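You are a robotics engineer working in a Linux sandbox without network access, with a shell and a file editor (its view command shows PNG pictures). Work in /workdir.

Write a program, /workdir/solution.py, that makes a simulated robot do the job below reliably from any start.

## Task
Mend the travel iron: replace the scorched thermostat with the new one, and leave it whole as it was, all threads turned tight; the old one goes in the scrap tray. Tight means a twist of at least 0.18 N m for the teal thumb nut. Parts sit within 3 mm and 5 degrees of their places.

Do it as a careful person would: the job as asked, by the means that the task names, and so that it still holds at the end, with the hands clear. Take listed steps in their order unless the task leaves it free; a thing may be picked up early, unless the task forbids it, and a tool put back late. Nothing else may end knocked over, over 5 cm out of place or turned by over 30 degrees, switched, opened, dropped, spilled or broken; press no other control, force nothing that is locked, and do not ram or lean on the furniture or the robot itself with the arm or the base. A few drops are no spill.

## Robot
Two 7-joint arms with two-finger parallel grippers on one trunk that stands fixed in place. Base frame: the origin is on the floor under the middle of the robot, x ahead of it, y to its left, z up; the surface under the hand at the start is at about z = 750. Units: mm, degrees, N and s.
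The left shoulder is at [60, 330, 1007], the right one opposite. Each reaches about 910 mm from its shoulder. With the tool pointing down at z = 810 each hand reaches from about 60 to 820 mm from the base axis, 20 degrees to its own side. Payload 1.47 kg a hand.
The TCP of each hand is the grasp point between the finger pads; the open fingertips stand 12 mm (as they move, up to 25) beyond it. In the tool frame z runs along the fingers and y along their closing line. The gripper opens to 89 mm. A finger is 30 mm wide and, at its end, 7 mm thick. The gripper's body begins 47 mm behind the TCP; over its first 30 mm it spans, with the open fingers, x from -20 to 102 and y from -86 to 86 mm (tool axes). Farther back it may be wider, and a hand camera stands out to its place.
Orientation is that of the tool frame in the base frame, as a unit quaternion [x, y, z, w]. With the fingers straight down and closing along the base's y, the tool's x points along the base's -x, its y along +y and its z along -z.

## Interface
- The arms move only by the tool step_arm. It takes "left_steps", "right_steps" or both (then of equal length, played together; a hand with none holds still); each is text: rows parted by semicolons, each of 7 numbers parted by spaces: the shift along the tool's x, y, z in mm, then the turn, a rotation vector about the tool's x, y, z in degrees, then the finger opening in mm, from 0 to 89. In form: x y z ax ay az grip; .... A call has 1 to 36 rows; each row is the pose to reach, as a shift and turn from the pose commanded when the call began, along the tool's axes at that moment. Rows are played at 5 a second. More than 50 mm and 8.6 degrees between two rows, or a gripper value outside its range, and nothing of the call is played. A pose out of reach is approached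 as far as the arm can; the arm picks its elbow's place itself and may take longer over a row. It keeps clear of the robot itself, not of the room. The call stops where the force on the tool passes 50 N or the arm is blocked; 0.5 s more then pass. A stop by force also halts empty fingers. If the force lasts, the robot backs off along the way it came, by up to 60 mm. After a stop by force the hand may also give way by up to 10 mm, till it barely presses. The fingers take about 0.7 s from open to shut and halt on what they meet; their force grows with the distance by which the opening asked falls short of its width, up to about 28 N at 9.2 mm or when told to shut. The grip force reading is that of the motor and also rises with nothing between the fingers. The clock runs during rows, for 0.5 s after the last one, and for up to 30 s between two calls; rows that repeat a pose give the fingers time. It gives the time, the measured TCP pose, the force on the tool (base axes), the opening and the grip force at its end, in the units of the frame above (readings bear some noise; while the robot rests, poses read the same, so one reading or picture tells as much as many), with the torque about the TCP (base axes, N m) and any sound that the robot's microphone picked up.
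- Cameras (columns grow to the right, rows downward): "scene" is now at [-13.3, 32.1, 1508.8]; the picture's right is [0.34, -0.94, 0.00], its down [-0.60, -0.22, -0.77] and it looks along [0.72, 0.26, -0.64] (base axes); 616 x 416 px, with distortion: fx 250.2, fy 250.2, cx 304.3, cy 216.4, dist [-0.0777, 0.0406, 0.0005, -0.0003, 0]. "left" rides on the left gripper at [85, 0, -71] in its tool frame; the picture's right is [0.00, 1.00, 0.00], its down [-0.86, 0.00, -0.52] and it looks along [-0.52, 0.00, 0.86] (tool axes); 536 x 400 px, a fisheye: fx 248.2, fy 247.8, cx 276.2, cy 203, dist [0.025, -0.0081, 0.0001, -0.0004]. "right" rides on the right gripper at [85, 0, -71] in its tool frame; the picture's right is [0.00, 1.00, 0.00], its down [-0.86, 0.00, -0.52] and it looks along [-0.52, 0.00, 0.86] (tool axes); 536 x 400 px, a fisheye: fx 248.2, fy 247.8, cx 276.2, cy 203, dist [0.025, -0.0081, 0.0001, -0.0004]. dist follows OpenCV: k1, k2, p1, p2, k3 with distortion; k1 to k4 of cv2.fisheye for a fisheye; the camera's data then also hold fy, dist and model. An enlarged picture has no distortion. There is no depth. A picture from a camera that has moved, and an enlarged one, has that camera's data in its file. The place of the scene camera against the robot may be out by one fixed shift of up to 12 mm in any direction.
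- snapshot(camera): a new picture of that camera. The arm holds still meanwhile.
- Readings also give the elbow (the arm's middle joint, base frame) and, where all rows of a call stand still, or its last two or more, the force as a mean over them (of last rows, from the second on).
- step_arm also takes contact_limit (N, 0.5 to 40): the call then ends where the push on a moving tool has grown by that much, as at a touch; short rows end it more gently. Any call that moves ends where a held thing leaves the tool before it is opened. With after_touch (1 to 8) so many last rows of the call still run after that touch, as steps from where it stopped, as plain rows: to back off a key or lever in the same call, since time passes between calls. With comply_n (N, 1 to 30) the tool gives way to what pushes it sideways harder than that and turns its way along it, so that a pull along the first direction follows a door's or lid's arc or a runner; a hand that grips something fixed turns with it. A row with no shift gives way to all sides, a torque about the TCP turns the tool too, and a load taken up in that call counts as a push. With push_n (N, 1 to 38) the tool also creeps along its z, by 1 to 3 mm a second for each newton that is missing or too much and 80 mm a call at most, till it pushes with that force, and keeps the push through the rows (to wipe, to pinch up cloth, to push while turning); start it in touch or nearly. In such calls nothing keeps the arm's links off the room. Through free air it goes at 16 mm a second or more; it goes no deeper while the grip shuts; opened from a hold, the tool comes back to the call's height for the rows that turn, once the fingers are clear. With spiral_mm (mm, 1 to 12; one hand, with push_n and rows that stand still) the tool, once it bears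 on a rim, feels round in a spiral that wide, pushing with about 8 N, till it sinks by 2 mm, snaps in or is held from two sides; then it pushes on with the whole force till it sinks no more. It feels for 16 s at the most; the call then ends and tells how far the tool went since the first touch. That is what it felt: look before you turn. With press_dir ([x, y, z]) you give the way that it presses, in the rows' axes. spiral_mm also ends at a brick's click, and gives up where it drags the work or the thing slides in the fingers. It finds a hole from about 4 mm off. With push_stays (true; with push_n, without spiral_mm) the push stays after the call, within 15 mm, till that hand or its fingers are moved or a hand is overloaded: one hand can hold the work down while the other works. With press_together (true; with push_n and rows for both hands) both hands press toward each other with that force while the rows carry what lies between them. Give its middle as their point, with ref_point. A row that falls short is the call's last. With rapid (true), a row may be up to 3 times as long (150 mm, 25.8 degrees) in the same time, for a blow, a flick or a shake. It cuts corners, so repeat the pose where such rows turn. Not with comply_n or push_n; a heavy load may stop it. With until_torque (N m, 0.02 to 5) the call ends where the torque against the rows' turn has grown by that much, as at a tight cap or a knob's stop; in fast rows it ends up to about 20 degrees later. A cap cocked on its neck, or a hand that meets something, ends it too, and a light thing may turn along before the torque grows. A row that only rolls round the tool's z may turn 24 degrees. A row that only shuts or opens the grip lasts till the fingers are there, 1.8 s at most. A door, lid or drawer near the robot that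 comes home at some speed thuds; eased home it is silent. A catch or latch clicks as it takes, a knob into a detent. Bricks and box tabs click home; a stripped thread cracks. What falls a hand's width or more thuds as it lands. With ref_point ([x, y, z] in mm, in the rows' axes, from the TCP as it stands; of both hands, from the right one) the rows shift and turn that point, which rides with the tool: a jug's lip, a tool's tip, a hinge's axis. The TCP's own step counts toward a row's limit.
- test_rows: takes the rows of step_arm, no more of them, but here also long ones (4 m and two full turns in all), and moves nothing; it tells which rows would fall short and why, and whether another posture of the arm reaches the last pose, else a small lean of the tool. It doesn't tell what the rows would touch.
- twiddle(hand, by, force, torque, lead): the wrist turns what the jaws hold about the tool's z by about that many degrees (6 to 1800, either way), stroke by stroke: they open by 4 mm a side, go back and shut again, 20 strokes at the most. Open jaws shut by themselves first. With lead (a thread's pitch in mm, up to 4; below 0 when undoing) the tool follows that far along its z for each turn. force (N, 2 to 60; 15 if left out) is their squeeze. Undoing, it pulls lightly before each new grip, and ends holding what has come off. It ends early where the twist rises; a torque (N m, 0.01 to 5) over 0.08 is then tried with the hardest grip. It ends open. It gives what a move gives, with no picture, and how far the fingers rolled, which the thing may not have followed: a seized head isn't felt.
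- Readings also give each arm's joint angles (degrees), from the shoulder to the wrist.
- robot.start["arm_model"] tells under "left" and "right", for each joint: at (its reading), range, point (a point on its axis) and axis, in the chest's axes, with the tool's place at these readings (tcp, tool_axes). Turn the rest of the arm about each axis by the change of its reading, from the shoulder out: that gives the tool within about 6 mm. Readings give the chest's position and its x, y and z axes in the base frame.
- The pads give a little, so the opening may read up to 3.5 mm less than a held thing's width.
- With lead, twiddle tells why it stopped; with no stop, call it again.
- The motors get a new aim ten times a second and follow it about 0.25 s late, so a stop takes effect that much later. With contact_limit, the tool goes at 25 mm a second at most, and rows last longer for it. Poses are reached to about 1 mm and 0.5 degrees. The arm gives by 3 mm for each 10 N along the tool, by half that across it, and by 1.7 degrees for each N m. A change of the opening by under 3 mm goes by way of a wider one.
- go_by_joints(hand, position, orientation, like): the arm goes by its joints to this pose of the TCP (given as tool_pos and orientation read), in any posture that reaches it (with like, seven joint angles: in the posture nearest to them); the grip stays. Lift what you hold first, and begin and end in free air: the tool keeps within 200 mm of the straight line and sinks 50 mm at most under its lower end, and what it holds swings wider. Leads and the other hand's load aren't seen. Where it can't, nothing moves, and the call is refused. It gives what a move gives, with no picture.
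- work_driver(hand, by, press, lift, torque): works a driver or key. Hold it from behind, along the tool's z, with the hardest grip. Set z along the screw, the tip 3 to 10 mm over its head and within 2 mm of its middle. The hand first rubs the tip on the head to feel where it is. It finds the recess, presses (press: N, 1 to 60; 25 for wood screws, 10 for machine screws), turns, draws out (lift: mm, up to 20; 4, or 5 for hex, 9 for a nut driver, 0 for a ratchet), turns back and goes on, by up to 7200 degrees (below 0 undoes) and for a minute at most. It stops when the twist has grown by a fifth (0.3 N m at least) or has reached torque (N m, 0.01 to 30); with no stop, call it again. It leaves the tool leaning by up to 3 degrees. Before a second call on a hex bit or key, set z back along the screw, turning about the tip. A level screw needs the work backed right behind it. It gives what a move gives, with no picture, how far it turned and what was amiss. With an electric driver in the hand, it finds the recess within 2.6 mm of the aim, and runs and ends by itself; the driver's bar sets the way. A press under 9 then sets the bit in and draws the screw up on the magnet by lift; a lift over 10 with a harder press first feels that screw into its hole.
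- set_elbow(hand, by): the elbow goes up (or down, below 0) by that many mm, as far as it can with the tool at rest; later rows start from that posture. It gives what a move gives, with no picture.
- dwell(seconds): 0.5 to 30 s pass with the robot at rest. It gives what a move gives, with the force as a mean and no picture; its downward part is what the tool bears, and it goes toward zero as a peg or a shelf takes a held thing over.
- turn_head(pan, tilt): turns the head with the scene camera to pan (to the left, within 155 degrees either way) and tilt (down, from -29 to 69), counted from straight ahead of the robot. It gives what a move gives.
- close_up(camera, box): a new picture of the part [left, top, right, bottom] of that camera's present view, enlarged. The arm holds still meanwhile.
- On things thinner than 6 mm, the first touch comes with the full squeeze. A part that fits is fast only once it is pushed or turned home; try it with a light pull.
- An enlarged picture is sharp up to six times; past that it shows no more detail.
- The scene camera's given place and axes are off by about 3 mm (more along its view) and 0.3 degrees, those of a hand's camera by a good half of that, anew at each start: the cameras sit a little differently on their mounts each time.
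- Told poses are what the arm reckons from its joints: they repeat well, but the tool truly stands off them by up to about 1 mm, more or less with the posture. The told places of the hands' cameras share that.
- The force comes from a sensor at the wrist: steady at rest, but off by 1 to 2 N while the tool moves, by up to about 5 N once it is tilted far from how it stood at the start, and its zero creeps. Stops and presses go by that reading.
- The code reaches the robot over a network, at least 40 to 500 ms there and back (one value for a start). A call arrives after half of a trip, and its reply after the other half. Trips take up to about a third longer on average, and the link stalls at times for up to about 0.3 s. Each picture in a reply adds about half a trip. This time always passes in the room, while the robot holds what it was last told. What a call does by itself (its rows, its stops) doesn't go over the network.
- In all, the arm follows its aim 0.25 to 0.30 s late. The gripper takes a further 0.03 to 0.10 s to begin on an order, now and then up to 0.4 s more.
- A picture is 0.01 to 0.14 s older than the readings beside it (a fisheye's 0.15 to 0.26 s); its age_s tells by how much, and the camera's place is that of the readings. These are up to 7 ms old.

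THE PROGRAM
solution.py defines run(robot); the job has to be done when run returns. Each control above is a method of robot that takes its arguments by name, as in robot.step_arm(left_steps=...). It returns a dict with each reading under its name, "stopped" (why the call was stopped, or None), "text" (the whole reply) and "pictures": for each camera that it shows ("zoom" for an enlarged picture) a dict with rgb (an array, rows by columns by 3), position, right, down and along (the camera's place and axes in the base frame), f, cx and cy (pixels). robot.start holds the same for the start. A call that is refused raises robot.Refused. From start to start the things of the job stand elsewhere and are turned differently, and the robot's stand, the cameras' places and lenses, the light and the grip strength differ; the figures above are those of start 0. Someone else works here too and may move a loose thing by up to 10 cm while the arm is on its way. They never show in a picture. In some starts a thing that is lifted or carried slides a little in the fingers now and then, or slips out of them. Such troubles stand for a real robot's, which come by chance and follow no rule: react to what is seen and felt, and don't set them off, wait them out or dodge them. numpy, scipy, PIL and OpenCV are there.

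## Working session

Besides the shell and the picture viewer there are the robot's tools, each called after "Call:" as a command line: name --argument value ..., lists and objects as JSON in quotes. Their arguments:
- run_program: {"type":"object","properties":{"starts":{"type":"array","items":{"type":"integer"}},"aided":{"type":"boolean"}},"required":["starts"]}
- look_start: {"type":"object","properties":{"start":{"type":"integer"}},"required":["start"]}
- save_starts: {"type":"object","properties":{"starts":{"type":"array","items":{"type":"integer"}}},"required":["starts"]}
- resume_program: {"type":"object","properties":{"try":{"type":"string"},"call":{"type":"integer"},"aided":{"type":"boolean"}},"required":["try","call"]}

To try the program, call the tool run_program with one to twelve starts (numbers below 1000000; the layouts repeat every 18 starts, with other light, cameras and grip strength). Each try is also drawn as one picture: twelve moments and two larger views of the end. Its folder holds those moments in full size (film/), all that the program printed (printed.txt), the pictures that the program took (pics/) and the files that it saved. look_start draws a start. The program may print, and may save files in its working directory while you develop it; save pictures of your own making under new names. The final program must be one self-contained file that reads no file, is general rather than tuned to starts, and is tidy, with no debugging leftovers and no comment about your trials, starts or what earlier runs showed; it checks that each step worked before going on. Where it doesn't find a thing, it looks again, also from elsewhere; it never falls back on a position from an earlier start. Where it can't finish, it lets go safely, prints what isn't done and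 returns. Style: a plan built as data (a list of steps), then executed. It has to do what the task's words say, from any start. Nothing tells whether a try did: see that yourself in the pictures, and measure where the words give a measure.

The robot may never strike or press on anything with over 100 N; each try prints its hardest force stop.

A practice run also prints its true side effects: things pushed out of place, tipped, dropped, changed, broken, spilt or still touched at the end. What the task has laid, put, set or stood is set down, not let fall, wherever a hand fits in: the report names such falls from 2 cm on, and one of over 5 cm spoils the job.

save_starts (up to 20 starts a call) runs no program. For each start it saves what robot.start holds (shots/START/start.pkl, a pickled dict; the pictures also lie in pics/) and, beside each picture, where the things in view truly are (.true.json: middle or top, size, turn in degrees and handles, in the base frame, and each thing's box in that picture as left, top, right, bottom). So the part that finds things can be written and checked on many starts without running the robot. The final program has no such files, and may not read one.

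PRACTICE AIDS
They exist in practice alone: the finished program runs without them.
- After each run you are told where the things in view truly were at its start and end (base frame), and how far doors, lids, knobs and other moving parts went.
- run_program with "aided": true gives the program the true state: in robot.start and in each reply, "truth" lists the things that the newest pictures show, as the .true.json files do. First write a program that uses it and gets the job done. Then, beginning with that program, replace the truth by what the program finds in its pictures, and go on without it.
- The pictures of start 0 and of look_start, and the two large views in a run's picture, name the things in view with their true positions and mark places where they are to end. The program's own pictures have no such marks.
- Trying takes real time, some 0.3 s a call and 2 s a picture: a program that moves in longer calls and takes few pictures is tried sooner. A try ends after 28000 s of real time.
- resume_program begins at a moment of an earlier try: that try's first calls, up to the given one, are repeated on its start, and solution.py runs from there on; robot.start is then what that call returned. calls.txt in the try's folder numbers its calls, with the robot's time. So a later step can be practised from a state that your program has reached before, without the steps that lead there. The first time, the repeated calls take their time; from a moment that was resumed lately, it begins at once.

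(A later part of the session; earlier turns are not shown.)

```bash
cd /workdir && ls src dev && wc -l src/*.py && cat src/a_geom.py && cat src/b_shapes.py
```

```text
dev:
base.py
col.py
e1.py
e2.py
e3.py
e4.py
e5.py
e6.py
e7.py
e8.py
f.sh
fit0.pkl
fit1.pkl
fit2.pkl
fit2.py
fit3.py
ins.py
lg.sh
lint.py
models.py
mont.py
off.py
ortho.py
qs.py
shapefit.py
sub.py
t1.py
t2.py
tr.py
trace.py

src:
a_geom.py
b_shapes.py
c_vision.py
d_arm.py
e_bench.py
f_job.py
  223 src/a_geom.py
  198 src/b_shapes.py
  242 src/c_vision.py
  143 src/d_arm.py
  400 src/e_bench.py
  416 src/f_job.py
 1622 total
"""Mend the travel iron: swap the scorched thermostat for the new one.

The job is the list of steps in PLAN.  Things are located by fitting their
shapes to the edges in enlarged pictures, and each step checks its result.
Units are mm, degrees and N; a pose is a 4 x 4 matrix.
"""
import collections
import contextlib
import copy
import functools
import itertools
from dataclasses import dataclass, field

import cv2
import numpy as np
from scipy.ndimage import maximum_filter1d
from scipy.spatial import ConvexHull
from scipy.spatial.transform import Rotation


class Trouble(Exception):
    """The job can't go on."""


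class Mishap(Exception):
    """A move did not work out; it is worth looking again and trying anew."""


# ---------------------------------------------------------------- poses

def shift(x=0.0, y=0.0, z=0.0):
    pose = np.eye(4)
    pose[:3, 3] = x, y, z
    return pose


def turn(x=0.0, y=0.0, z=0.0):
    """The pose of a rotation vector."""
    pose = np.eye(4)
    pose[:3, :3] = cv2.Rodrigues(np.radians([x, y, z]))[0]
    return pose


def nudge(six):
    return shift(*six[:3]) @ turn(*six[3:])


def six_of(pose):
    """The shift and the rotation vector of a pose."""
    return np.r_[pose[:3, 3], Rotation.from_matrix(pose[:3, :3]).as_rotvec(degrees=True)]


def inv(pose):
    return np.linalg.inv(pose)


def apply(pose, points):
    return np.asarray(points, float) @ pose[:3, :3].T + pose[:3, 3]


def norm(vectors):
    return np.linalg.norm(vectors, axis=-1)


def unit(vector):
    return np.asarray(vector) / norm(vector)


def angle(a, b):
    return np.degrees(np.arctan2(norm(np.cross(a, b)), np.dot(a, b)))


def heading(vector):
    return np.degrees(np.arctan2(vector[1], vector[0]))


def wrap(degrees, period=360.0):
    return (degrees + period / 2) % period - period / 2


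def swing(a, b):
    """The least turn that takes direction a to direction b."""
    axis = np.cross(a, b)
    if norm(axis) < 1e-9:
        axis = np.cross(a, np.roll(a, 1) * (1, -1, 1))
    return turn(*unit(axis) * angle(a, b))


def about(point, motion):
    """The same turn, about a point."""
    return shift(*point) @ motion @ shift(*-np.asarray(point, float))


def raised(pose, by):
    return shift(z=by) @ pose


def backed(tool, by):
    """A tool pose, drawn back along its fingers."""
    return tool @ shift(z=-by)


UP = np.array([0.0, 0.0, 1.0])
DOWNWARD = np.diag([-1.0, 1.0, -1.0, 1.0])  # fingers down, closing along y


# ---------------------------------------------------------------- shapes

def oval(a, b=None, x=0.0, y=0.0, power=2.0, sides=24):
    """Outline of a circle, an ellipse or (power over 2) a squarish ellipse."""
    t = np.arange(sides) * 2 * np.pi / sides
    unit = np.c_[np.cos(t), np.sin(t)].round(9)
    return np.sign(unit) * np.abs(unit) ** (2 / power) * (a, b or a) + (x, y)


def oblong(a, b, x=0.0, y=0.0, corner=0.0):
    """Outline of a rectangle with half sides a and b."""
    points = []
    for k, (sx, sy) in enumerate([(1, 1), (-1, 1), (-1, -1), (1, -1)]):
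        for t in np.radians(90 * k + np.array([0, 30, 60, 90] if corner else [0])):
            points.append((x + sx * (a - corner) + corner * np.cos(t),
                           y + sy * (b - corner) + corner * np.sin(t)))
    return np.array(points)


def boat(xs, half_widths):
    """Outline that is symmetric about the x axis."""
    side = np.c_[xs, half_widths]
    return np.r_[side, side[::-1] * (1, -1)]


def level(outline, *heights):
    return np.vstack([np.c_[outline, np.full(len(outline), z)] for z in heights])


def block(xs, ys, zs):
    return np.array(list(itertools.product(xs, ys, zs)), float)


class Shape:
    """Convex solids and the marks on them, with points sampled along all edges."""

    def __init__(self, solids, marks=(), spacing=2.0):
        self.solids, self.marks = list(solids), list(marks)
        self.corners = np.vstack(self.solids)
        self.middle = (self.corners.min(0) + self.corners.max(0)) / 2
        self.radius = norm(self.corners - self.middle).max()
        edges, planes = [], []
        for solid in self.solids:
            hull = ConvexHull(solid)
            planes.append(np.unique(hull.equations.round(5), axis=0))
            for face, neighbours in enumerate(hull.neighbors):
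                for k, other in enumerate(neighbours):
                    n, m = hull.equations[[face, other], :3]
                    if face < other and n @ m < 0.99999:
                        edges.append((*solid[np.delete(hull.simplices[face], k)], n, m))
        for mark in self.marks:
            edges += [(a, b, UP, -UP) for a, b in zip(mark, np.roll(mark, 1, 0))]
        self.planes = np.vstack(planes)
        self.first_planes = np.cumsum([0] + [len(p) for p in planes[:-1]])
        a, b, n, m = np.array(edges).transpose(1, 0, 2)
        lengths = norm(b - a)
        counts = np.ceil(lengths / spacing).astype(int)
        edge = np.repeat(np.arange(len(a)), counts)
        part = np.concatenate([(np.arange(c) + 0.5) / c for c in counts])
        self.points = a[edge] + (b - a)[edge] * part[:, None]
        self.tangents = ((b - a) / lengths[:, None])[edge]
        self.normals = np.stack([n[edge], m[edge]])
        self.weights = (lengths / counts / spacing)[edge]
        skin = np.r_[self.corners, self.points]
        self.skin = skin[np.unique((skin / 6).round(), axis=0, return_index=True)[1]]

    def cover(self):
        """Points all over the surface."""
        points = [self.corners]
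        for solid in self.solids:
            for triangle in solid[ConvexHull(solid).simplices]:
                steps = int(np.ptp(triangle, axis=0).max() / 12) + 1
                shares = [(i, j, steps - i - j) for i in range(steps + 1) for j in range(steps + 1 - i)]
                points.append(shares @ triangle / steps)
        points = np.vstack(points)
        return points[np.unique((points / (12, 12, 4)).round(), axis=0, return_index=True)[1]]

    def depth(self, points):
        """How far each point lies inside (below 0: at least that far outside)."""
        beyond = points @ self.planes[:, :3].T + self.planes[:, 3]
        return -np.maximum.reduceat(beyond, self.first_planes, axis=1).min(1)

    def hides(self, eye, points, margin):
        """Whether the shape, grown by margin, lies between the eye and each point."""
        start = self.planes[:, :3] @ eye + self.planes[:, 3] - margin
        rate = (points - eye) @ self.planes[:, :3].T + 1e-12
        crossing = -start / rate
        enter = np.maximum.reduceat(np.where(rate < 0, crossing, 0), self.first_planes, axis=1)
        leave = np.minimum.reduceat(np.where(rate > 0, crossing, 1), self.first_planes, axis=1)
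        return (enter < np.minimum(leave, 1)).any(1)

    def outline(self, eye):
        """Indices of the edge points that the eye sees as outline or mark."""
        facing = (self.normals * (eye - self.points)).sum(2) > 0
        index = np.flatnonzero(facing[0] != facing[1])
        return index[~self.hides(eye, self.points[index], -0.05)]


def gap(a, pose_a, b, pose_b):
    """About how far two shapes are apart (below 0: how deep in each other)."""
    b_in_a = inv(pose_a) @ pose_b
    least = -a.depth(apply(b_in_a, [b.middle]))[0] - b.radius
    if least > 30:
        return least
    return -max(a.depth(apply(b_in_a, b.skin)).max(), b.depth(apply(inv(b_in_a), a.skin)).max())


def apart(shape, pose_a, pose_b):
    """How far a shape's corners move from one pose to the other, at most."""
    return norm(apply(pose_a, shape.corners) - apply(pose_b, shape.corners)).max()


def joined(*placed, spacing=2.5):
    """One shape made of (shape, pose) pairs."""
    return Shape([apply(pose, s) for shape, pose in placed for s in shape.solids],
                 [apply(pose, m) for shape, pose in placed for m in shape.marks], spacing)


# ---------------------------------------------------------------- the things
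# The iron's frame lies on the table under the soleplate's middle, x toward the nose.
# A part's frame lies in its underside, on the axis of its stud or spindle.

def iron_outline(rear, nose, half_widths, corner=1.5):
    xs = [rear, rear + corner, -60, -35, -10, 15, 40, 62, nose - 3, nose]
    return boat(xs, [half_widths[0] - corner, *half_widths, 1])


def pin(x, foot, top, point):
    return np.r_[level(oval(3, x=x, sides=12), foot, top - point),
                 level(oval(1.7, x=x, sides=12), top)]


def hole(radius, x, z):
    return level(oval(radius, x=x, sides=16), z)


def plate_shape():
    buttons = [level(oval(5.7, x=x, y=side * y, sides=16), 7.7, 12.9)
               for x, y in [(50.6, 31.7), (-51.5, 52.9), (-96.9, 20.2)] for side in (1, -1)]
    screws = [level(oval(3.8, x=x, y=y, sides=12), 8.2) for x, y in oblong(108.3, 57.2, 3)]
    return Shape([level(oblong(119.5, 67.8, 3), 0, 7.7), *buttons], screws, 3.0)


def soleplate_shape():
    sole = iron_outline(-89.6, 89.5, [41.5, 44.8, 45.3, 42.2, 36.6, 28.2, 19.0, 5.1])
    heater = iron_outline(-80.6, 73.6, [33.2, 35.5, 36.0, 32.8, 26.8, 18.2, 8.2, 3.7], 2.5)
    return Shape([level(sole, 8, 13.1), level(heater, 13.1, 20), level(oblong(21.1, 15.4, -22), 20, 25.8),
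                  pin(30, 20, 119, 1.5), pin(-72, 20, 59.6, 3)])


def thermostat_shape():
    body = np.r_[level(oblong(17, 11, corner=1.2), 0.5, 19.7), level(oblong(16.3, 10.3), 0, 20.4)]
    return Shape([body, pin(0, 20.4, 39.1, 3)], [level(oblong(3.1, 8.1, x), 20.7) for x in (11, -11)], 1.5)


def skirt_shape():
    hem = iron_outline(-88.8, 88.2, [40.8, 44.2, 44.6, 41.5, 35.7, 27.4, 17.9, 5.2])
    waist = iron_outline(-87.4, 80.8, [25.1, 26.4, 26.7, 24.6, 21.0, 15.7, 9.0, 2.7])
    deck = (waist + (10, 0)) * (0.9885, 0.966) - (10, 0)
    return Shape([np.r_[level(hem, 0, 14.7), level(waist, 21.6)], np.r_[level(waist, 21.6, 34.3), level(deck, 35.2)]],
                 [hole(3.4, 30, 35.2), hole(3.9, -22, 35.2), hole(3.4, -72, 35.2)])


def wheel_shape():
    return Shape([level(oval(18.1, sides=32), 0, 14)], [hole(3.5, 0, 14), hole(3.5, 0, 0)], 1.5)


def tank_shape():
    wall = boat([-24.9, -23.9, -21.9, 0, 15, 30, 45.1, 47.6], [19.4, 21.2, 21.9, 17.3, 13.4, 8.9, 3.4, 0.8])
    lid = boat([-22.1, -21.1, -20.5, 0, 15, 30, 42.2, 44.7], [18.0, 18.4, 19.1, 14.4, 10.6, 6.1, 1.7, 0.2])
    return Shape([np.r_[level(wall, 0, 26.4), level(lid, 31.9)]], [hole(3.6, 0, 31.9), hole(3.6, 0, 0)], 1.5)


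def handle_shape():
    boss = np.r_[level(oval(18.1, 15.3, power=2.3), 32), level(oval(17.5, 14.8, power=2.3), 56.7),
                 level(oval(15.2, 12.5, power=2.3), 60)]
    leg = np.r_[level(oval(14.2, 16.0, -102.2, power=2.3), 0), level(oval(13.1, 15.2, -102.3, power=2.3), 49.2),
                level(oval(9.8, 12.1, -101.1, power=2.3), 60)]
    bar = np.roll(level(oblong(12.5, 8.4, 0, 51.5, corner=5.9), -98, -6), 1, axis=1)
    return Shape([boss, leg, bar], [hole(3.4, 0, 60), level(oblong(29.2, 7, -54.9), 60.5)])


def nut_shape():
    return Shape([np.r_[level(oval(13.65), 0, 15.9), level(oval(12.1), 17.4)]], [hole(3.2, 0, 0)], 1.5)


def tray_shape():
    return Shape([np.r_[level(oblong(53.1, 37.7, corner=7.6), 0),
                        level(oblong(54.5, 39.6, corner=9.2), 4.5, 23.6)]], spacing=3.0)


def tray_walls():
    return Shape([level(oblong(1.5, 40, x), 0, 25) for x in (53.5, -53.5)]
                 + [level(oblong(55, 1.5, 0, y), 0, 25) for y in (38.5, -38.5)], spacing=5.0)


# Ranges of redness, blueness and lightness (logarithms), against the table's wood.
WOOD = (-0.12, 0.14), (-0.3, 0.15), (-0.9, 0.6)
TEAL = (-3.0, -0.45), (0.15, 1.0), (-1.5, 0.5)
BLUE = (-0.65, -0.24), (0.2, 0.8), (-0.5, 0.8)
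WHITE = (-0.24, 0.03), (0.15, 0.7), (-0.3, 1.2)
GREY = (-0.3, -0.03), (0.2, 0.8), (-1.5, -0.2)
BROWN = (0.04, 0.4), (-0.3, 0.35), (-2.0, -0.45)
RED = (0.42, 3.0), (-0.3, 0.7), (-2.0, 0.2)
ANY_COLOUR = (-9, 9), (-9, 9), (-9, 9)


@dataclass(eq=False)
class Grip:
    pose: np.ndarray  # of the tool, in the part's frame
    width: float
    exact: bool = True  # good for fitting the part into the iron


@dataclass(eq=False)
class Rest:
    """A way in which a thing can lie on the table."""
    attitude: np.ndarray
    grips: list
    onward: np.ndarray = None  # if it lies wrong: the attitude to turn it to next


@dataclass(eq=False)
class Thing:
    name: str
    shape: Shape
    colour: tuple
    period: int = 360  # it looks the same after this turn; 0 if it is round
    rests: tuple = (Rest(np.eye(4), []),)  # the upright one first
    seat: np.ndarray = field(default_factory=shift)  # its pose in the iron
    lift: float = 0.0  # how far over its seat it is clear of the pins
    parking: tuple = None  # where it best waits, in the iron's frame
    walls: Shape = None  # if it is hollow

    def yaws(self, attitude, step):
        """The turns about the vertical that make it look different in this attitude."""
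        return range(0, (self.period or 1) if abs(attitude[2, 2]) > 0.9 else 360, step)

    def rest_at(self, pose):
        """The nearest way of lying, and the pose that looks the same and suits it best."""
        twins = [pose @ turn(z=yaw) for yaw in range(0, 360, self.period or 2)]
        rest, twin = min(itertools.product(self.rests, twins), key=lambda r: -r[0].attitude[2, :3] @ r[1][2, :3])
        return rest, pose if abs(rest.attitude[2, 2]) > 0.9 else twin


def fingertip(opening):
    """How far the fingertips stand beyond the TCP."""
    return np.sqrt(55 ** 2 - (opening / 2 - 9) ** 2) - 30.3


def upright(x, z, width, step=180, slant=0):
    return Rest(turn(y=slant), [Grip(shift(x, 0, z) @ turn(z=yaw) @ DOWNWARD, width) for yaw in range(0, 360, step)])


def toppled(held, down, onward=-UP, slant=0):
    """Lying with one side down, to be turned till another is.

    The pads take the held points, and keep clear of the table before and after the turn.
    """
    sides = np.array([unit(down), unit(onward)])
    axis = unit(np.cross(*sides))
    low, high = (held @ axis).min(), (held @ axis).max()
    grips = []
    for lean, closing in itertools.product((-30, -15, 0, 15, 25, 33, 57, 65), (axis, -axis)):
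        along = apply(turn(*axis * lean), sides[0])
        tool = np.eye(4)
        tool[:3, :3] = np.c_[np.cross(closing, along), closing, along]
        beyond = fingertip(high - low) * (sides @ along) + 15 * abs(sides @ tool[:3, 0]) + 1.5
        tool[:3, 3] = np.linalg.solve([*sides, axis], [*(held @ sides.T).max(0) - beyond, (low + high) / 2])
        grips.append(Grip(tool, high - low))
    return Rest(swing(sides[0], -UP), grips, turn(y=slant) @ swing(sides[1], -UP))


def thermostat_rests():
    grips = [Grip(shift(z=8.3 + abs(lean) / 8) @ turn(z=yaw) @ turn(y=lean) @ shift(z=24.7) @ DOWNWARD,
                  34 if yaw % 180 else 22, exact=lean == yaw % 180 == 0)
             for yaw in (0, 90, 180, 270) for lean in (0, 15, -15, 30, -30, 45, -45)]
    body = level(oblong(17, 11), 0, 20)
    return Rest(np.eye(4), grips), toppled(body, (0, 1, 0)), toppled(body, (1, 0, 0))


def wheel_rests():
    return upright(0, 27, 33, 30), toppled(level(oval(18, 16.5), 0, 14), (1, 0, 0))


def tank_rests():
    body, left, right = tank_shape().corners, (1, 4, 0), (1, -4, 0)
    return (upright(-12, 32, 43.2), toppled(body, left), toppled(body, right),
            toppled(body, (-1, 0, 0)), toppled(body, UP, left))


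def handle_rests():
    leg = block([-116, -88.5], [-6.5, 6.5], [5, 40])
    return (upright(-52, 64, 25, slant=17), toppled(leg, (0, 1, 0), slant=17),
            toppled(leg, (0, -1, 0), slant=17), toppled(leg, UP, (0, 1, 0)))


def nut_rests():
    body = level(oval(13.4), 0, 17.4)
    return upright(0, 27, 26.7, 30), toppled(body, (1, 0, 0)), toppled(body, UP, (1, 0, 0))


PLATE = Thing("iron's stand", plate_shape(), GREY)
TRAY = Thing("scrap tray", tray_shape(), RED, 180, walls=tray_walls())
SOLE = Thing("soleplate", soleplate_shape(), GREY)
OLD = Thing("scorched thermostat", thermostat_shape(), BROWN, 180, thermostat_rests(), shift(-22, 0, 20), 55)
NEW = Thing("new thermostat", OLD.shape, WHITE, 180, OLD.rests, OLD.seat, OLD.lift)
SKIRT = Thing("skirt", skirt_shape(), TEAL, 360, (upright(-14, 45, 54.3),), shift(0, 0, 13), 116, (260, 115, 0))
WHEEL = Thing("heat wheel", wheel_shape(), GREY, 0, wheel_rests(), shift(-22, 0, 48), 40, (195, 0, 0))
TANK = Thing("water tank", tank_shape(), BLUE, 360, tank_rests(), shift(30, 0, 48), 83, (300, -5, 0))
HANDLE = Thing("handle", handle_shape(), WHITE, 360, handle_rests(), shift(30, 0, 48), 52, (470, 120, 0))
NUT = Thing("thumb nut", nut_shape(), TEAL, 0, nut_rests(), shift(30, 0, 108), 28, (400, 35, 0))
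TRAY_FLOOR = 4.0
STUD = (30, 0, 119)  # its tip, in the iron's frame
```

```bash
cd /workdir && cat src/c_vision.py && cat src/d_arm.py
```

```text
# ---------------------------------------------------------------- pictures

class Camera:
    """Takes enlarged pictures, and keeps how the table's wood looks in them."""

    def __init__(self, robot, name):
        self.robot, self.name = robot, name
        self.lens = robot.start["pictures"][name]
        self.wood, self.wood_share = np.array([0.1, -0.35, 4.7]), 0.0

    def box(self, pose, points, margin):
        """The part of the whole picture that holds these points, with margin degrees to spare."""
        lens = self.lens
        x, y, z = apply(inv(pose), points).T
        off_axis = np.hypot(x, y) + 1e-9
        if lens["model"] == "fisheye":
            radius = np.arctan2(off_axis, z)
        else:
            radius = np.minimum(off_axis / np.maximum(z, 1), 1.5)
        radius *= 1 + lens["dist"][0] * radius ** 2 + lens["dist"][1] * radius ** 4
        pixels = lens["f"] * (np.array([x, y]) * radius / off_axis).T + (lens["cx"], lens["cy"])
        size = np.array(lens["rgb"].shape[1::-1])
        half = np.clip(np.ptp(pixels, axis=0) / 2 + lens["f"] * np.radians(margin), size / 12, size / 2)
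        middle = np.clip((pixels.min(0) + pixels.max(0)) / 2, half, size - half)
        return [int(v) for v in np.r_[middle - half, middle + half]]

    def view(self, pose, points, margin):
        picture = self.robot.close_up(camera=self.name, box=self.box(pose, points, margin))["pictures"]["zoom"]
        view = View(picture, pose)
        redness, blueness, lightness = np.moveaxis(view.hues, 2, 0)
        wooden = (abs(redness - 0.15) < 0.3) & (blueness < -0.2) & (lightness > np.percentile(lightness, 75) - 0.9)
        if wooden.mean() > self.wood_share + 0.15:
            self.wood, self.wood_share = np.median(view.hues[wooden], axis=0), wooden.mean()
        view.hues -= self.wood
        return view


class View:
    """An enlarged picture, its camera's pose and the (shape, pose) pairs in its way."""

    def __init__(self, picture, camera):
        self.f = picture["f"]
        self.centre = np.array([picture["cx"], picture["cy"]])
        self.size = np.array(picture["rgb"].shape[1::-1])
        self.camera = camera
        self.blockers = []
        r, g, b = np.moveaxis(cv2.GaussianBlur(picture["rgb"].astype(np.float32), (0, 0), 0.9) + 4, 2, 0)
        self.tones = np.dstack([(r + g + b) / 3, 1.5 * (r - g), 1.5 * (g - b)]) * float(124 / np.percentile(g, 75))
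        self.hues = np.log(np.dstack([r / g, b / g, g]))

    def behind(self, blockers):
        """The same view with more things in its way."""
        view = copy.copy(self)
        view.blockers = self.blockers + blockers
        return view

    def coloured(self, colour):
        low, high = np.transpose(colour)
        return ((self.hues > low) & (self.hues < high)).all(2)

    def silhouette(self, shape, pose):
        mask = np.zeros(self.size[::-1], np.uint8)
        for solid in shape.solids:
            corners = self.pixels(inv(self.camera) @ pose, solid).clip(-9999, 9999)
            cv2.fillConvexPoly(mask, cv2.convexHull(corners.round().astype(np.int32)), 1)
        return mask

    def tint(self, thing, pose):
        """The share of a thing's unhidden silhouette that has its colour."""
        rows, columns = 4 * np.array(np.nonzero(self.silhouette(thing.shape, pose)[::4, ::4]))
        nearest = apply(inv(self.camera) @ pose, thing.shape.corners)[:, 2].min()
        free = self.unhidden(self.camera[:3, 3] + nearest * self.rays(np.c_[columns, rows]))
        return self.coloured(thing.colour)[rows, columns][free].sum() / max(free.sum(), 1)

    def rays(self, pixels):
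        return np.insert((pixels - self.centre) / self.f, 2, 1, axis=-1) @ self.camera[:3, :3].T

    def ground(self, pixels, z):
        """The points at height z that these pixels show."""
        rays = self.rays(pixels)
        return self.camera[:3, 3] + rays * (z - self.camera[2, 3]) / np.minimum(rays[..., 2:], -0.01)

    def pixels(self, seen, points):
        """Pixels of points given in a frame whose pose in the camera's frame is seen."""
        p = apply(seen, points)
        return self.f * p[..., :2] / np.maximum(p[..., 2:], 1) + self.centre

    def inside(self, pixels, border=3):
        return ((pixels >= border) & (pixels < self.size - 1 - border)).all(-1)

    def unhidden(self, points):
        """Which of these points (base frame) no blocker hides."""
        free = np.ones(len(points), bool)
        for shape, pose in self.blockers:
            back = inv(pose)
            free[free] = ~shape.hides(apply(back, self.camera[:3, 3]), apply(back, points[free]), 0.7)
        return free

    def contour(self, shape, seen):
        """The visible edge points of a shape: their indices, pixels and normals."""
        index = shape.outline(inv(seen)[:3, 3])
        index = index[self.inside(self.pixels(seen, shape.points[index]))]
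        index = index[self.unhidden(apply(self.camera @ seen, shape.points[index]))]
        at = self.pixels(seen, shape.points[index])
        along = self.pixels(seen, shape.points[index] + 0.1 * shape.tangents[index]) - at
        return index, at, along[:, ::-1] * (1, -1) / (norm(along)[:, None] + 1e-9)

    def edges(self, at, normals, span):
        """For each pixel, the offset along its normal and the clarity of the likeliest edge."""
        reach = int(2 * span) + 3
        steps = np.arange(-reach, reach + 1)
        line = at[:, None] + steps[:, None] * normals[:, None]
        aside = normals[:, None, ::-1] * (1, -1)
        profile = sum(sample(self.tones, line + k * aside) for k in (-1.5, 0, 1.5)) / 3
        slope = norm(profile[:, 2:] - profile[:, :-2]) / 2
        before, here, after = slope[:, :-2], slope[:, 1:-1], slope[:, 2:]
        steps = steps[2:-2]
        peaks = here * ((here >= before) & (here > after))
        best = (peaks / (peaks + 12) * np.exp(-0.5 * (steps / span) ** 2)).argmax(1)
        a, b, c, peak = (v[np.arange(len(at)), best] for v in (before, here, after, peaks))
        offsets = steps[best] + np.clip(0.5 * (c - a) / np.maximum(2 * b - a - c, 1e-6), -1, 1)
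        return offsets, np.clip((peak - 1.0) / 3.0, 0, 1)


def sample(image, pixels):
    return cv2.remap(image, pixels.astype(np.float32), None, cv2.INTER_LINEAR,
                     borderMode=cv2.BORDER_REPLICATE)


def align(sights, sigma, span):
    """Find the numbers x that lay outlines on the edges in the pictures.

    sights(x) lists (view, shape, pose in that camera's frame); x is expected within
    sigma of zero, and the edges within span mm.  Gives x and the share that fits.
    """
    sigma = np.maximum(sigma, 1e-4)
    x, fitting = np.zeros(len(sigma)), 0.0
    for width in np.r_[np.geomspace(span, 0.5, 6), 0.5, 0.5]:
        matrix, vector = np.diag(sigma ** -2.0), -x / sigma ** 2
        varied = [sights(x + 0.01 * step) for step in np.eye(len(x))]
        good = total = 0.0
        for k, (view, shape, seen) in enumerate(sights(x)):
            index, at, normals = view.contour(shape, seen)
            if len(index) < 6:
                continue
            scale = view.f / max(np.median(apply(seen, shape.points[index])[:, 2]), 30)
            offsets, clarity = view.edges(at, normals, max(width * scale, 1.5))
            slopes = np.stack([((view.pixels(v[k][2], shape.points[index]) - at) * normals).sum(1)
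                               for v in varied], 1) / 0.01
            trust = clarity / (1 + (offsets / max(0.8 * width * scale, 1.2)) ** 2) ** 2
            weights = shape.weights[index] * trust / max(0.3 * scale, 0.8) ** 2
            matrix = matrix + slopes.T @ (slopes * weights[:, None])
            vector = vector + slopes.T @ (offsets * weights)
            good += shape.weights[index] @ (np.minimum(2 * clarity, 1) * (abs(offsets) < max(0.6 * scale, 1.3)))
            total += shape.weights[index].sum()
        x = x + np.linalg.solve(matrix, vector)
        fitting = good / max(total, 8.0)
    return x, fitting


def fit(views, shape, pose, sigma, span=2.0, axes=None):
    """Refine a pose; sigma is its doubt along and about the given axes (else the base's)."""
    frame = np.eye(4) if axes is None else axes.copy()
    frame[:3, 3] = apply(pose, shape.middle)
    local = inv(frame) @ pose
    cameras = [inv(view.camera) @ frame for view in views]
    x, fitting = align(lambda x: [(v, shape, c @ nudge(x) @ local) for v, c in zip(views, cameras)],
                       np.array(sigma, float), span)
    return frame @ nudge(x) @ local, fitting


def blobs(view, thing, height, overlap):
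    """Where patches of a thing's colour and about its size lie, the likeliest first.

    The view's blockers are left out if more than the overlap of them has that colour.
    """
    mask = view.coloured(thing.colour).astype(np.uint8)
    for other in view.blockers:
        covered = cv2.dilate(view.silhouette(*other), np.ones((5, 5))) > 0
        if mask[covered].sum() >= overlap * covered.sum():
            mask[covered] = 0
    _, _, stats, middles = cv2.connectedComponentsWithStats(cv2.morphologyEx(mask, cv2.MORPH_CLOSE, np.ones((3, 3))))
    points = view.ground(middles[1:], height)
    disc = np.pi * (thing.shape.radius * view.f / norm(points - view.camera[:3, 3])) ** 2
    mismatch = abs(np.log(stats[1:, cv2.CC_STAT_AREA] / (0.3 * disc)))
    return [points[k] for k in np.argsort(mismatch) if mismatch[k] < 2.0]


def matcher(view, shape, point, shifts, cell):
    """A function of a pose near the point: how well its outline lies on edges after each shift."""
    back = inv(view.camera)
    shrink = min(apply(back, point)[2] / (view.f * cell), 1.0)
    moves = ((view.pixels(back, point + shifts) - view.pixels(back, point)) * shrink).round().astype(int)
    r = abs(moves).max()
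    tones = cv2.resize(view.tones, None, fx=shrink, fy=shrink, interpolation=cv2.INTER_AREA)
    down, right = np.gradient(tones, axis=(0, 1))
    slopes = [norm(right * np.cos(t) + down * np.sin(t)) for t in np.arange(12) * np.pi / 12]
    maps = []
    for across, along in zip(slopes, np.roll(slopes, 6, 0)):
        edge = np.maximum(across - 1.5 * along - 1.0, 0)
        maps.append(np.pad(cv2.GaussianBlur(edge / (edge + 5), (0, 0), 0.8), r + 1).astype(np.float32))

    def match(pose):
        index, at, normals = view.contour(shape, back @ pose)
        score = np.zeros((2 * r + 1, 2 * r + 1), np.float32)
        directions = np.round(np.arctan2(normals[:, 1], normals[:, 0]) * 12 / np.pi).astype(int) % 12
        for (u, v), k, weight in zip((at * shrink).astype(int) + 1, directions, shape.weights[index].tolist()):
            score += weight * maps[k][v:v + 2 * r + 1, u:u + 2 * r + 1]
        return score[moves[:, 1] + r, moves[:, 0] + r] / (shape.weights[index].sum() + 15)

    return match


def search(views, shape, poses, reach, lift=0):
    """Shift each pose by up to reach sideways and lift up or down to where it matches the edges; best first."""
    cell = max(0.04 * shape.radius, 1.2)
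    shifts = cell * block(*[np.arange(-round(far / cell), round(far / cell) + 1) for far in (reach, reach, lift)])
    matchers = [matcher(view, shape, apply(poses[0], shape.middle), shifts, cell) for view in views]
    matches = []
    for pose in poses:
        scores = sum(match(pose) for match in matchers)
        matches.append((scores.max(), shift(*shifts[scores.argmax()]) @ pose))
    return [pose for _, pose in sorted(matches, key=lambda match: -match[0])]


def best_fit(views, thing, guesses, sigma, span, axes=None, near=None):
    """Refine the guesses; gives the best pose and how far edges and colour agree with it (0 to 1)."""
    results = []
    for guess in guesses:
        pose, fitting = fit(views, thing.shape, guess, sigma, span, axes)
        tint = np.mean([view.tint(thing, pose) for view in views])
        turned = 0 if near is None else norm(six_of(inv(near) @ pose)[3:])
        results.append((pose, fitting * min(tint / 0.25, 1) - turned / 400))
    return max(results, key=lambda result: result[1])


def track(view, thing, pose, variants, reach, sigma, axes=None):
    """Fit a thing near a pose; where that agrees badly, also near the variants of that pose."""
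    result = best_fit([view], thing, [pose], sigma, 2.5, axes, pose)
    if result[1] > 0.85:
        return result
    return best_fit([view], thing, [pose, *search([view], thing.shape, variants, reach)[:5]], sigma, 2.5, axes, pose)


# ---------------------------------------------------------------- the arms

MOUNT = shift(85, 0, -71) @ turn(y=-31.2) @ turn(z=90)  # a hand's camera in its tool frame
FINGER = Shape([block([-15.2, 15.2], [0, 7.15], [-30, -0.9]),
                block([-15, 15], [7.15, 10.2], [-30, -18.6])], spacing=1.5)


@functools.lru_cache(maxsize=None)
def hand_shape(opening, whole=True):
    """Fingers and gripper body; if whole, also the camera and the wrist."""
    half, tip = opening / 2, fingertip(opening)
    finger = block([-15, 15], [half, half + 10], [tip - 50, tip])
    links = np.r_[block([-20, 20], [half + 3, half + 20], [tip - 32]),
                  block([-20, 20], [8, 55 + 0.7 * half], [-50, -77])]
    solids = [block([-20, 34], [-50, 50], [-90, -44]), finger, finger * (1, -1, 1), links, links * (1, -1, 1)]
    if whole:
        solids += [block([20, 105], [-25, 25], [-150, -55]), level(oval(40, 64, sides=12), -150, -77),
                   level(oval(48, sides=12), -290, -150)]
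    return Shape(solids, spacing=8.0)


class Arm:
    """One arm with its gripper and camera."""

    def __init__(self, robot, name):
        self.robot, self.name = robot, name
        self.side = 1 if name == "left" else -1
        self.shoulder = np.array([60, 330 * self.side, 1007])
        self.aside = shift(430, 660 * self.side, 1010) @ turn(z=110 * self.side) @ DOWNWARD
        self.camera = Camera(robot, name)
        self.mount, self.calibrated = MOUNT, False
        self.load = self.hold = None  # the thing held and its pose in the tool frame
        self.read(robot.start)
        self.aim, self.opening = self.pose, min(self.width, 89)

    def read(self, reply):
        self.pose = shift(*reply[self.name + "_tool_pos"])
        self.pose[:3, :3] = Rotation.from_quat(reply[self.name + "_orientation"]).as_matrix()
        self.width = reply[self.name + "_width"]
        self.force = np.array(reply[self.name + "_wrist_force"])
        self.roll = self.side * reply[self.name + "_joint angles"][6]
        return reply

    def reckon(self, share):
        """Rows count from the commanded pose: move the notion of it toward the reading."""
        error = six_of(inv(self.aim) @ self.pose)
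        self.aim = self.aim @ nudge(np.r_[error[:3] * share, error[3:] * (norm(error[3:]) > 0.4)])

    def bearing(self, pose):
        return heading(pose[:3, 3] - self.shoulder)

    def roll_at(self, pose):
        """About where the last joint stands in this pose."""
        return wrap(heading((swing(pose[:3, 2], -UP) @ pose)[:3, 0]) - self.bearing(pose))

    def spare_reach(self, pose):
        """How much farther the arm could stretch in this pose."""
        x, y, z = apply(inv(pose), self.shoulder)
        return 647 - np.hypot(np.hypot(x, y) - 76, z + 247)

    def raise_elbow(self):
        """Go aside, into the posture that reaches farthest."""
        like = [-self.side * self.bearing(self.aside), 10, 0, 105, 0, 65, self.side * self.roll_at(self.aside)]
        self.read(self.robot.go_by_joints(
            hand=self.name, position=self.aside[:3, 3].tolist(), like=[float(v) for v in like],
            orientation=Rotation.from_matrix(self.aside[:3, :3]).as_quat().tolist()))
        self.aim = self.aside

    def between(self, start, end, stride):
        """Poses along the straight way, turning the way that the last joint allows."""
        lean = swing(start[:3, 2], end[:3, 2])
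        twist = -six_of(inv(lean @ start) @ end)[5]
        roll = self.roll + twist - wrap(self.bearing(end) - self.bearing(start))
        if abs(twist) > 20:
            twist += wrap(roll) - roll
        way, lean = end[:3, 3] - start[:3, 3], six_of(lean)[3:]
        count = int(max(norm(way) / stride, np.hypot(twist, norm(lean)) / 7)) + 1
        return [shift(*way * t) @ about(start[:3, 3], turn(*lean * t)) @ start @ turn(z=-twist * t)
                for t in np.arange(1, count + 1) / count]

    def play(self, poses, **options):
        """Play poses as rows; gives why that stopped early, or None."""
        for first in range(0, len(poses), 20):
            rows = [np.r_[six_of(inv(self.aim) @ pose), self.opening] for pose in poses[first:first + 20]]
            text = "; ".join(" ".join(f"{v:.2f}" for v in row) for row in rows)
            reply = self.read(self.robot.step_arm(**{self.name + "_steps": text}, **options))
            if reply["stopped"] or "out of reach" in reply["text"]:
                self.reckon(1.0)
                return reply["stopped"] or "out of reach"
            self.aim = self.aim @ nudge(rows[-1][:6])
        return None

    def go(self, *stops, stride):
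        legs = zip((self.aim, *stops), stops)
        stopped = self.play([pose for start, end in legs for pose in self.between(start, end, stride)])
        if stopped:
            raise Mishap(f"the {self.name} arm stopped on its way: {stopped}")

    def feel(self, target, limit):
        """Creep toward the target; tells whether it met something."""
        return bool(self.play(self.between(self.aim, target, 4), contact_limit=limit))

    def rest(self):
        self.play([self.aim])
        if norm(self.force) < 5:
            self.reckon(np.clip(norm(self.aim[:3, 3] - self.pose[:3, 3]) - 0.2, 0.2, 1))

    def settle(self, target):
        """Go there as exactly as the arm can."""
        for _ in range(3):
            self.go(target, stride=10)
            self.rest()
            if norm(self.pose[:3, 3] - target[:3, 3]) < 0.7:
                break

    def grip(self, opening):
        self.opening = min(opening, 89)
        self.play([self.aim])

    def twiddle(self, **how):
        reply = self.read(self.robot.twiddle(hand=self.name, **how))
        self.reckon(1.0)
        self.opening = 0 if reply[self.name + "_grasp_force"] > 5 else self.width
        return reply

    def look(self, points, margin=3):
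        """An enlarged picture of these points."""
        self.rest()
        view = self.camera.view(self.pose @ self.mount, points, margin)
        return view.behind([(hand_shape(round(self.width), False), self.pose)])

    def finger_sights(self):
        """Pictures of both fingers at several openings: (view, finger's pose in the tool frame)."""
        sights = []
        for opening in (20, 50, 89):
            self.grip(opening)
            tip = fingertip(self.width)
            view = self.look(apply(self.pose, block([-15, 15], [-55, 55], [tip - 25, tip])), 4)
            view.blockers = [(Shape([block([-16, 16], [-70, 70], [-50, tip - 26])], spacing=50), self.pose)]
            sights += [(view, turn(z=yaw) @ shift(0, self.width / 2, tip)) for yaw in (0, 180)]
        return sights
```

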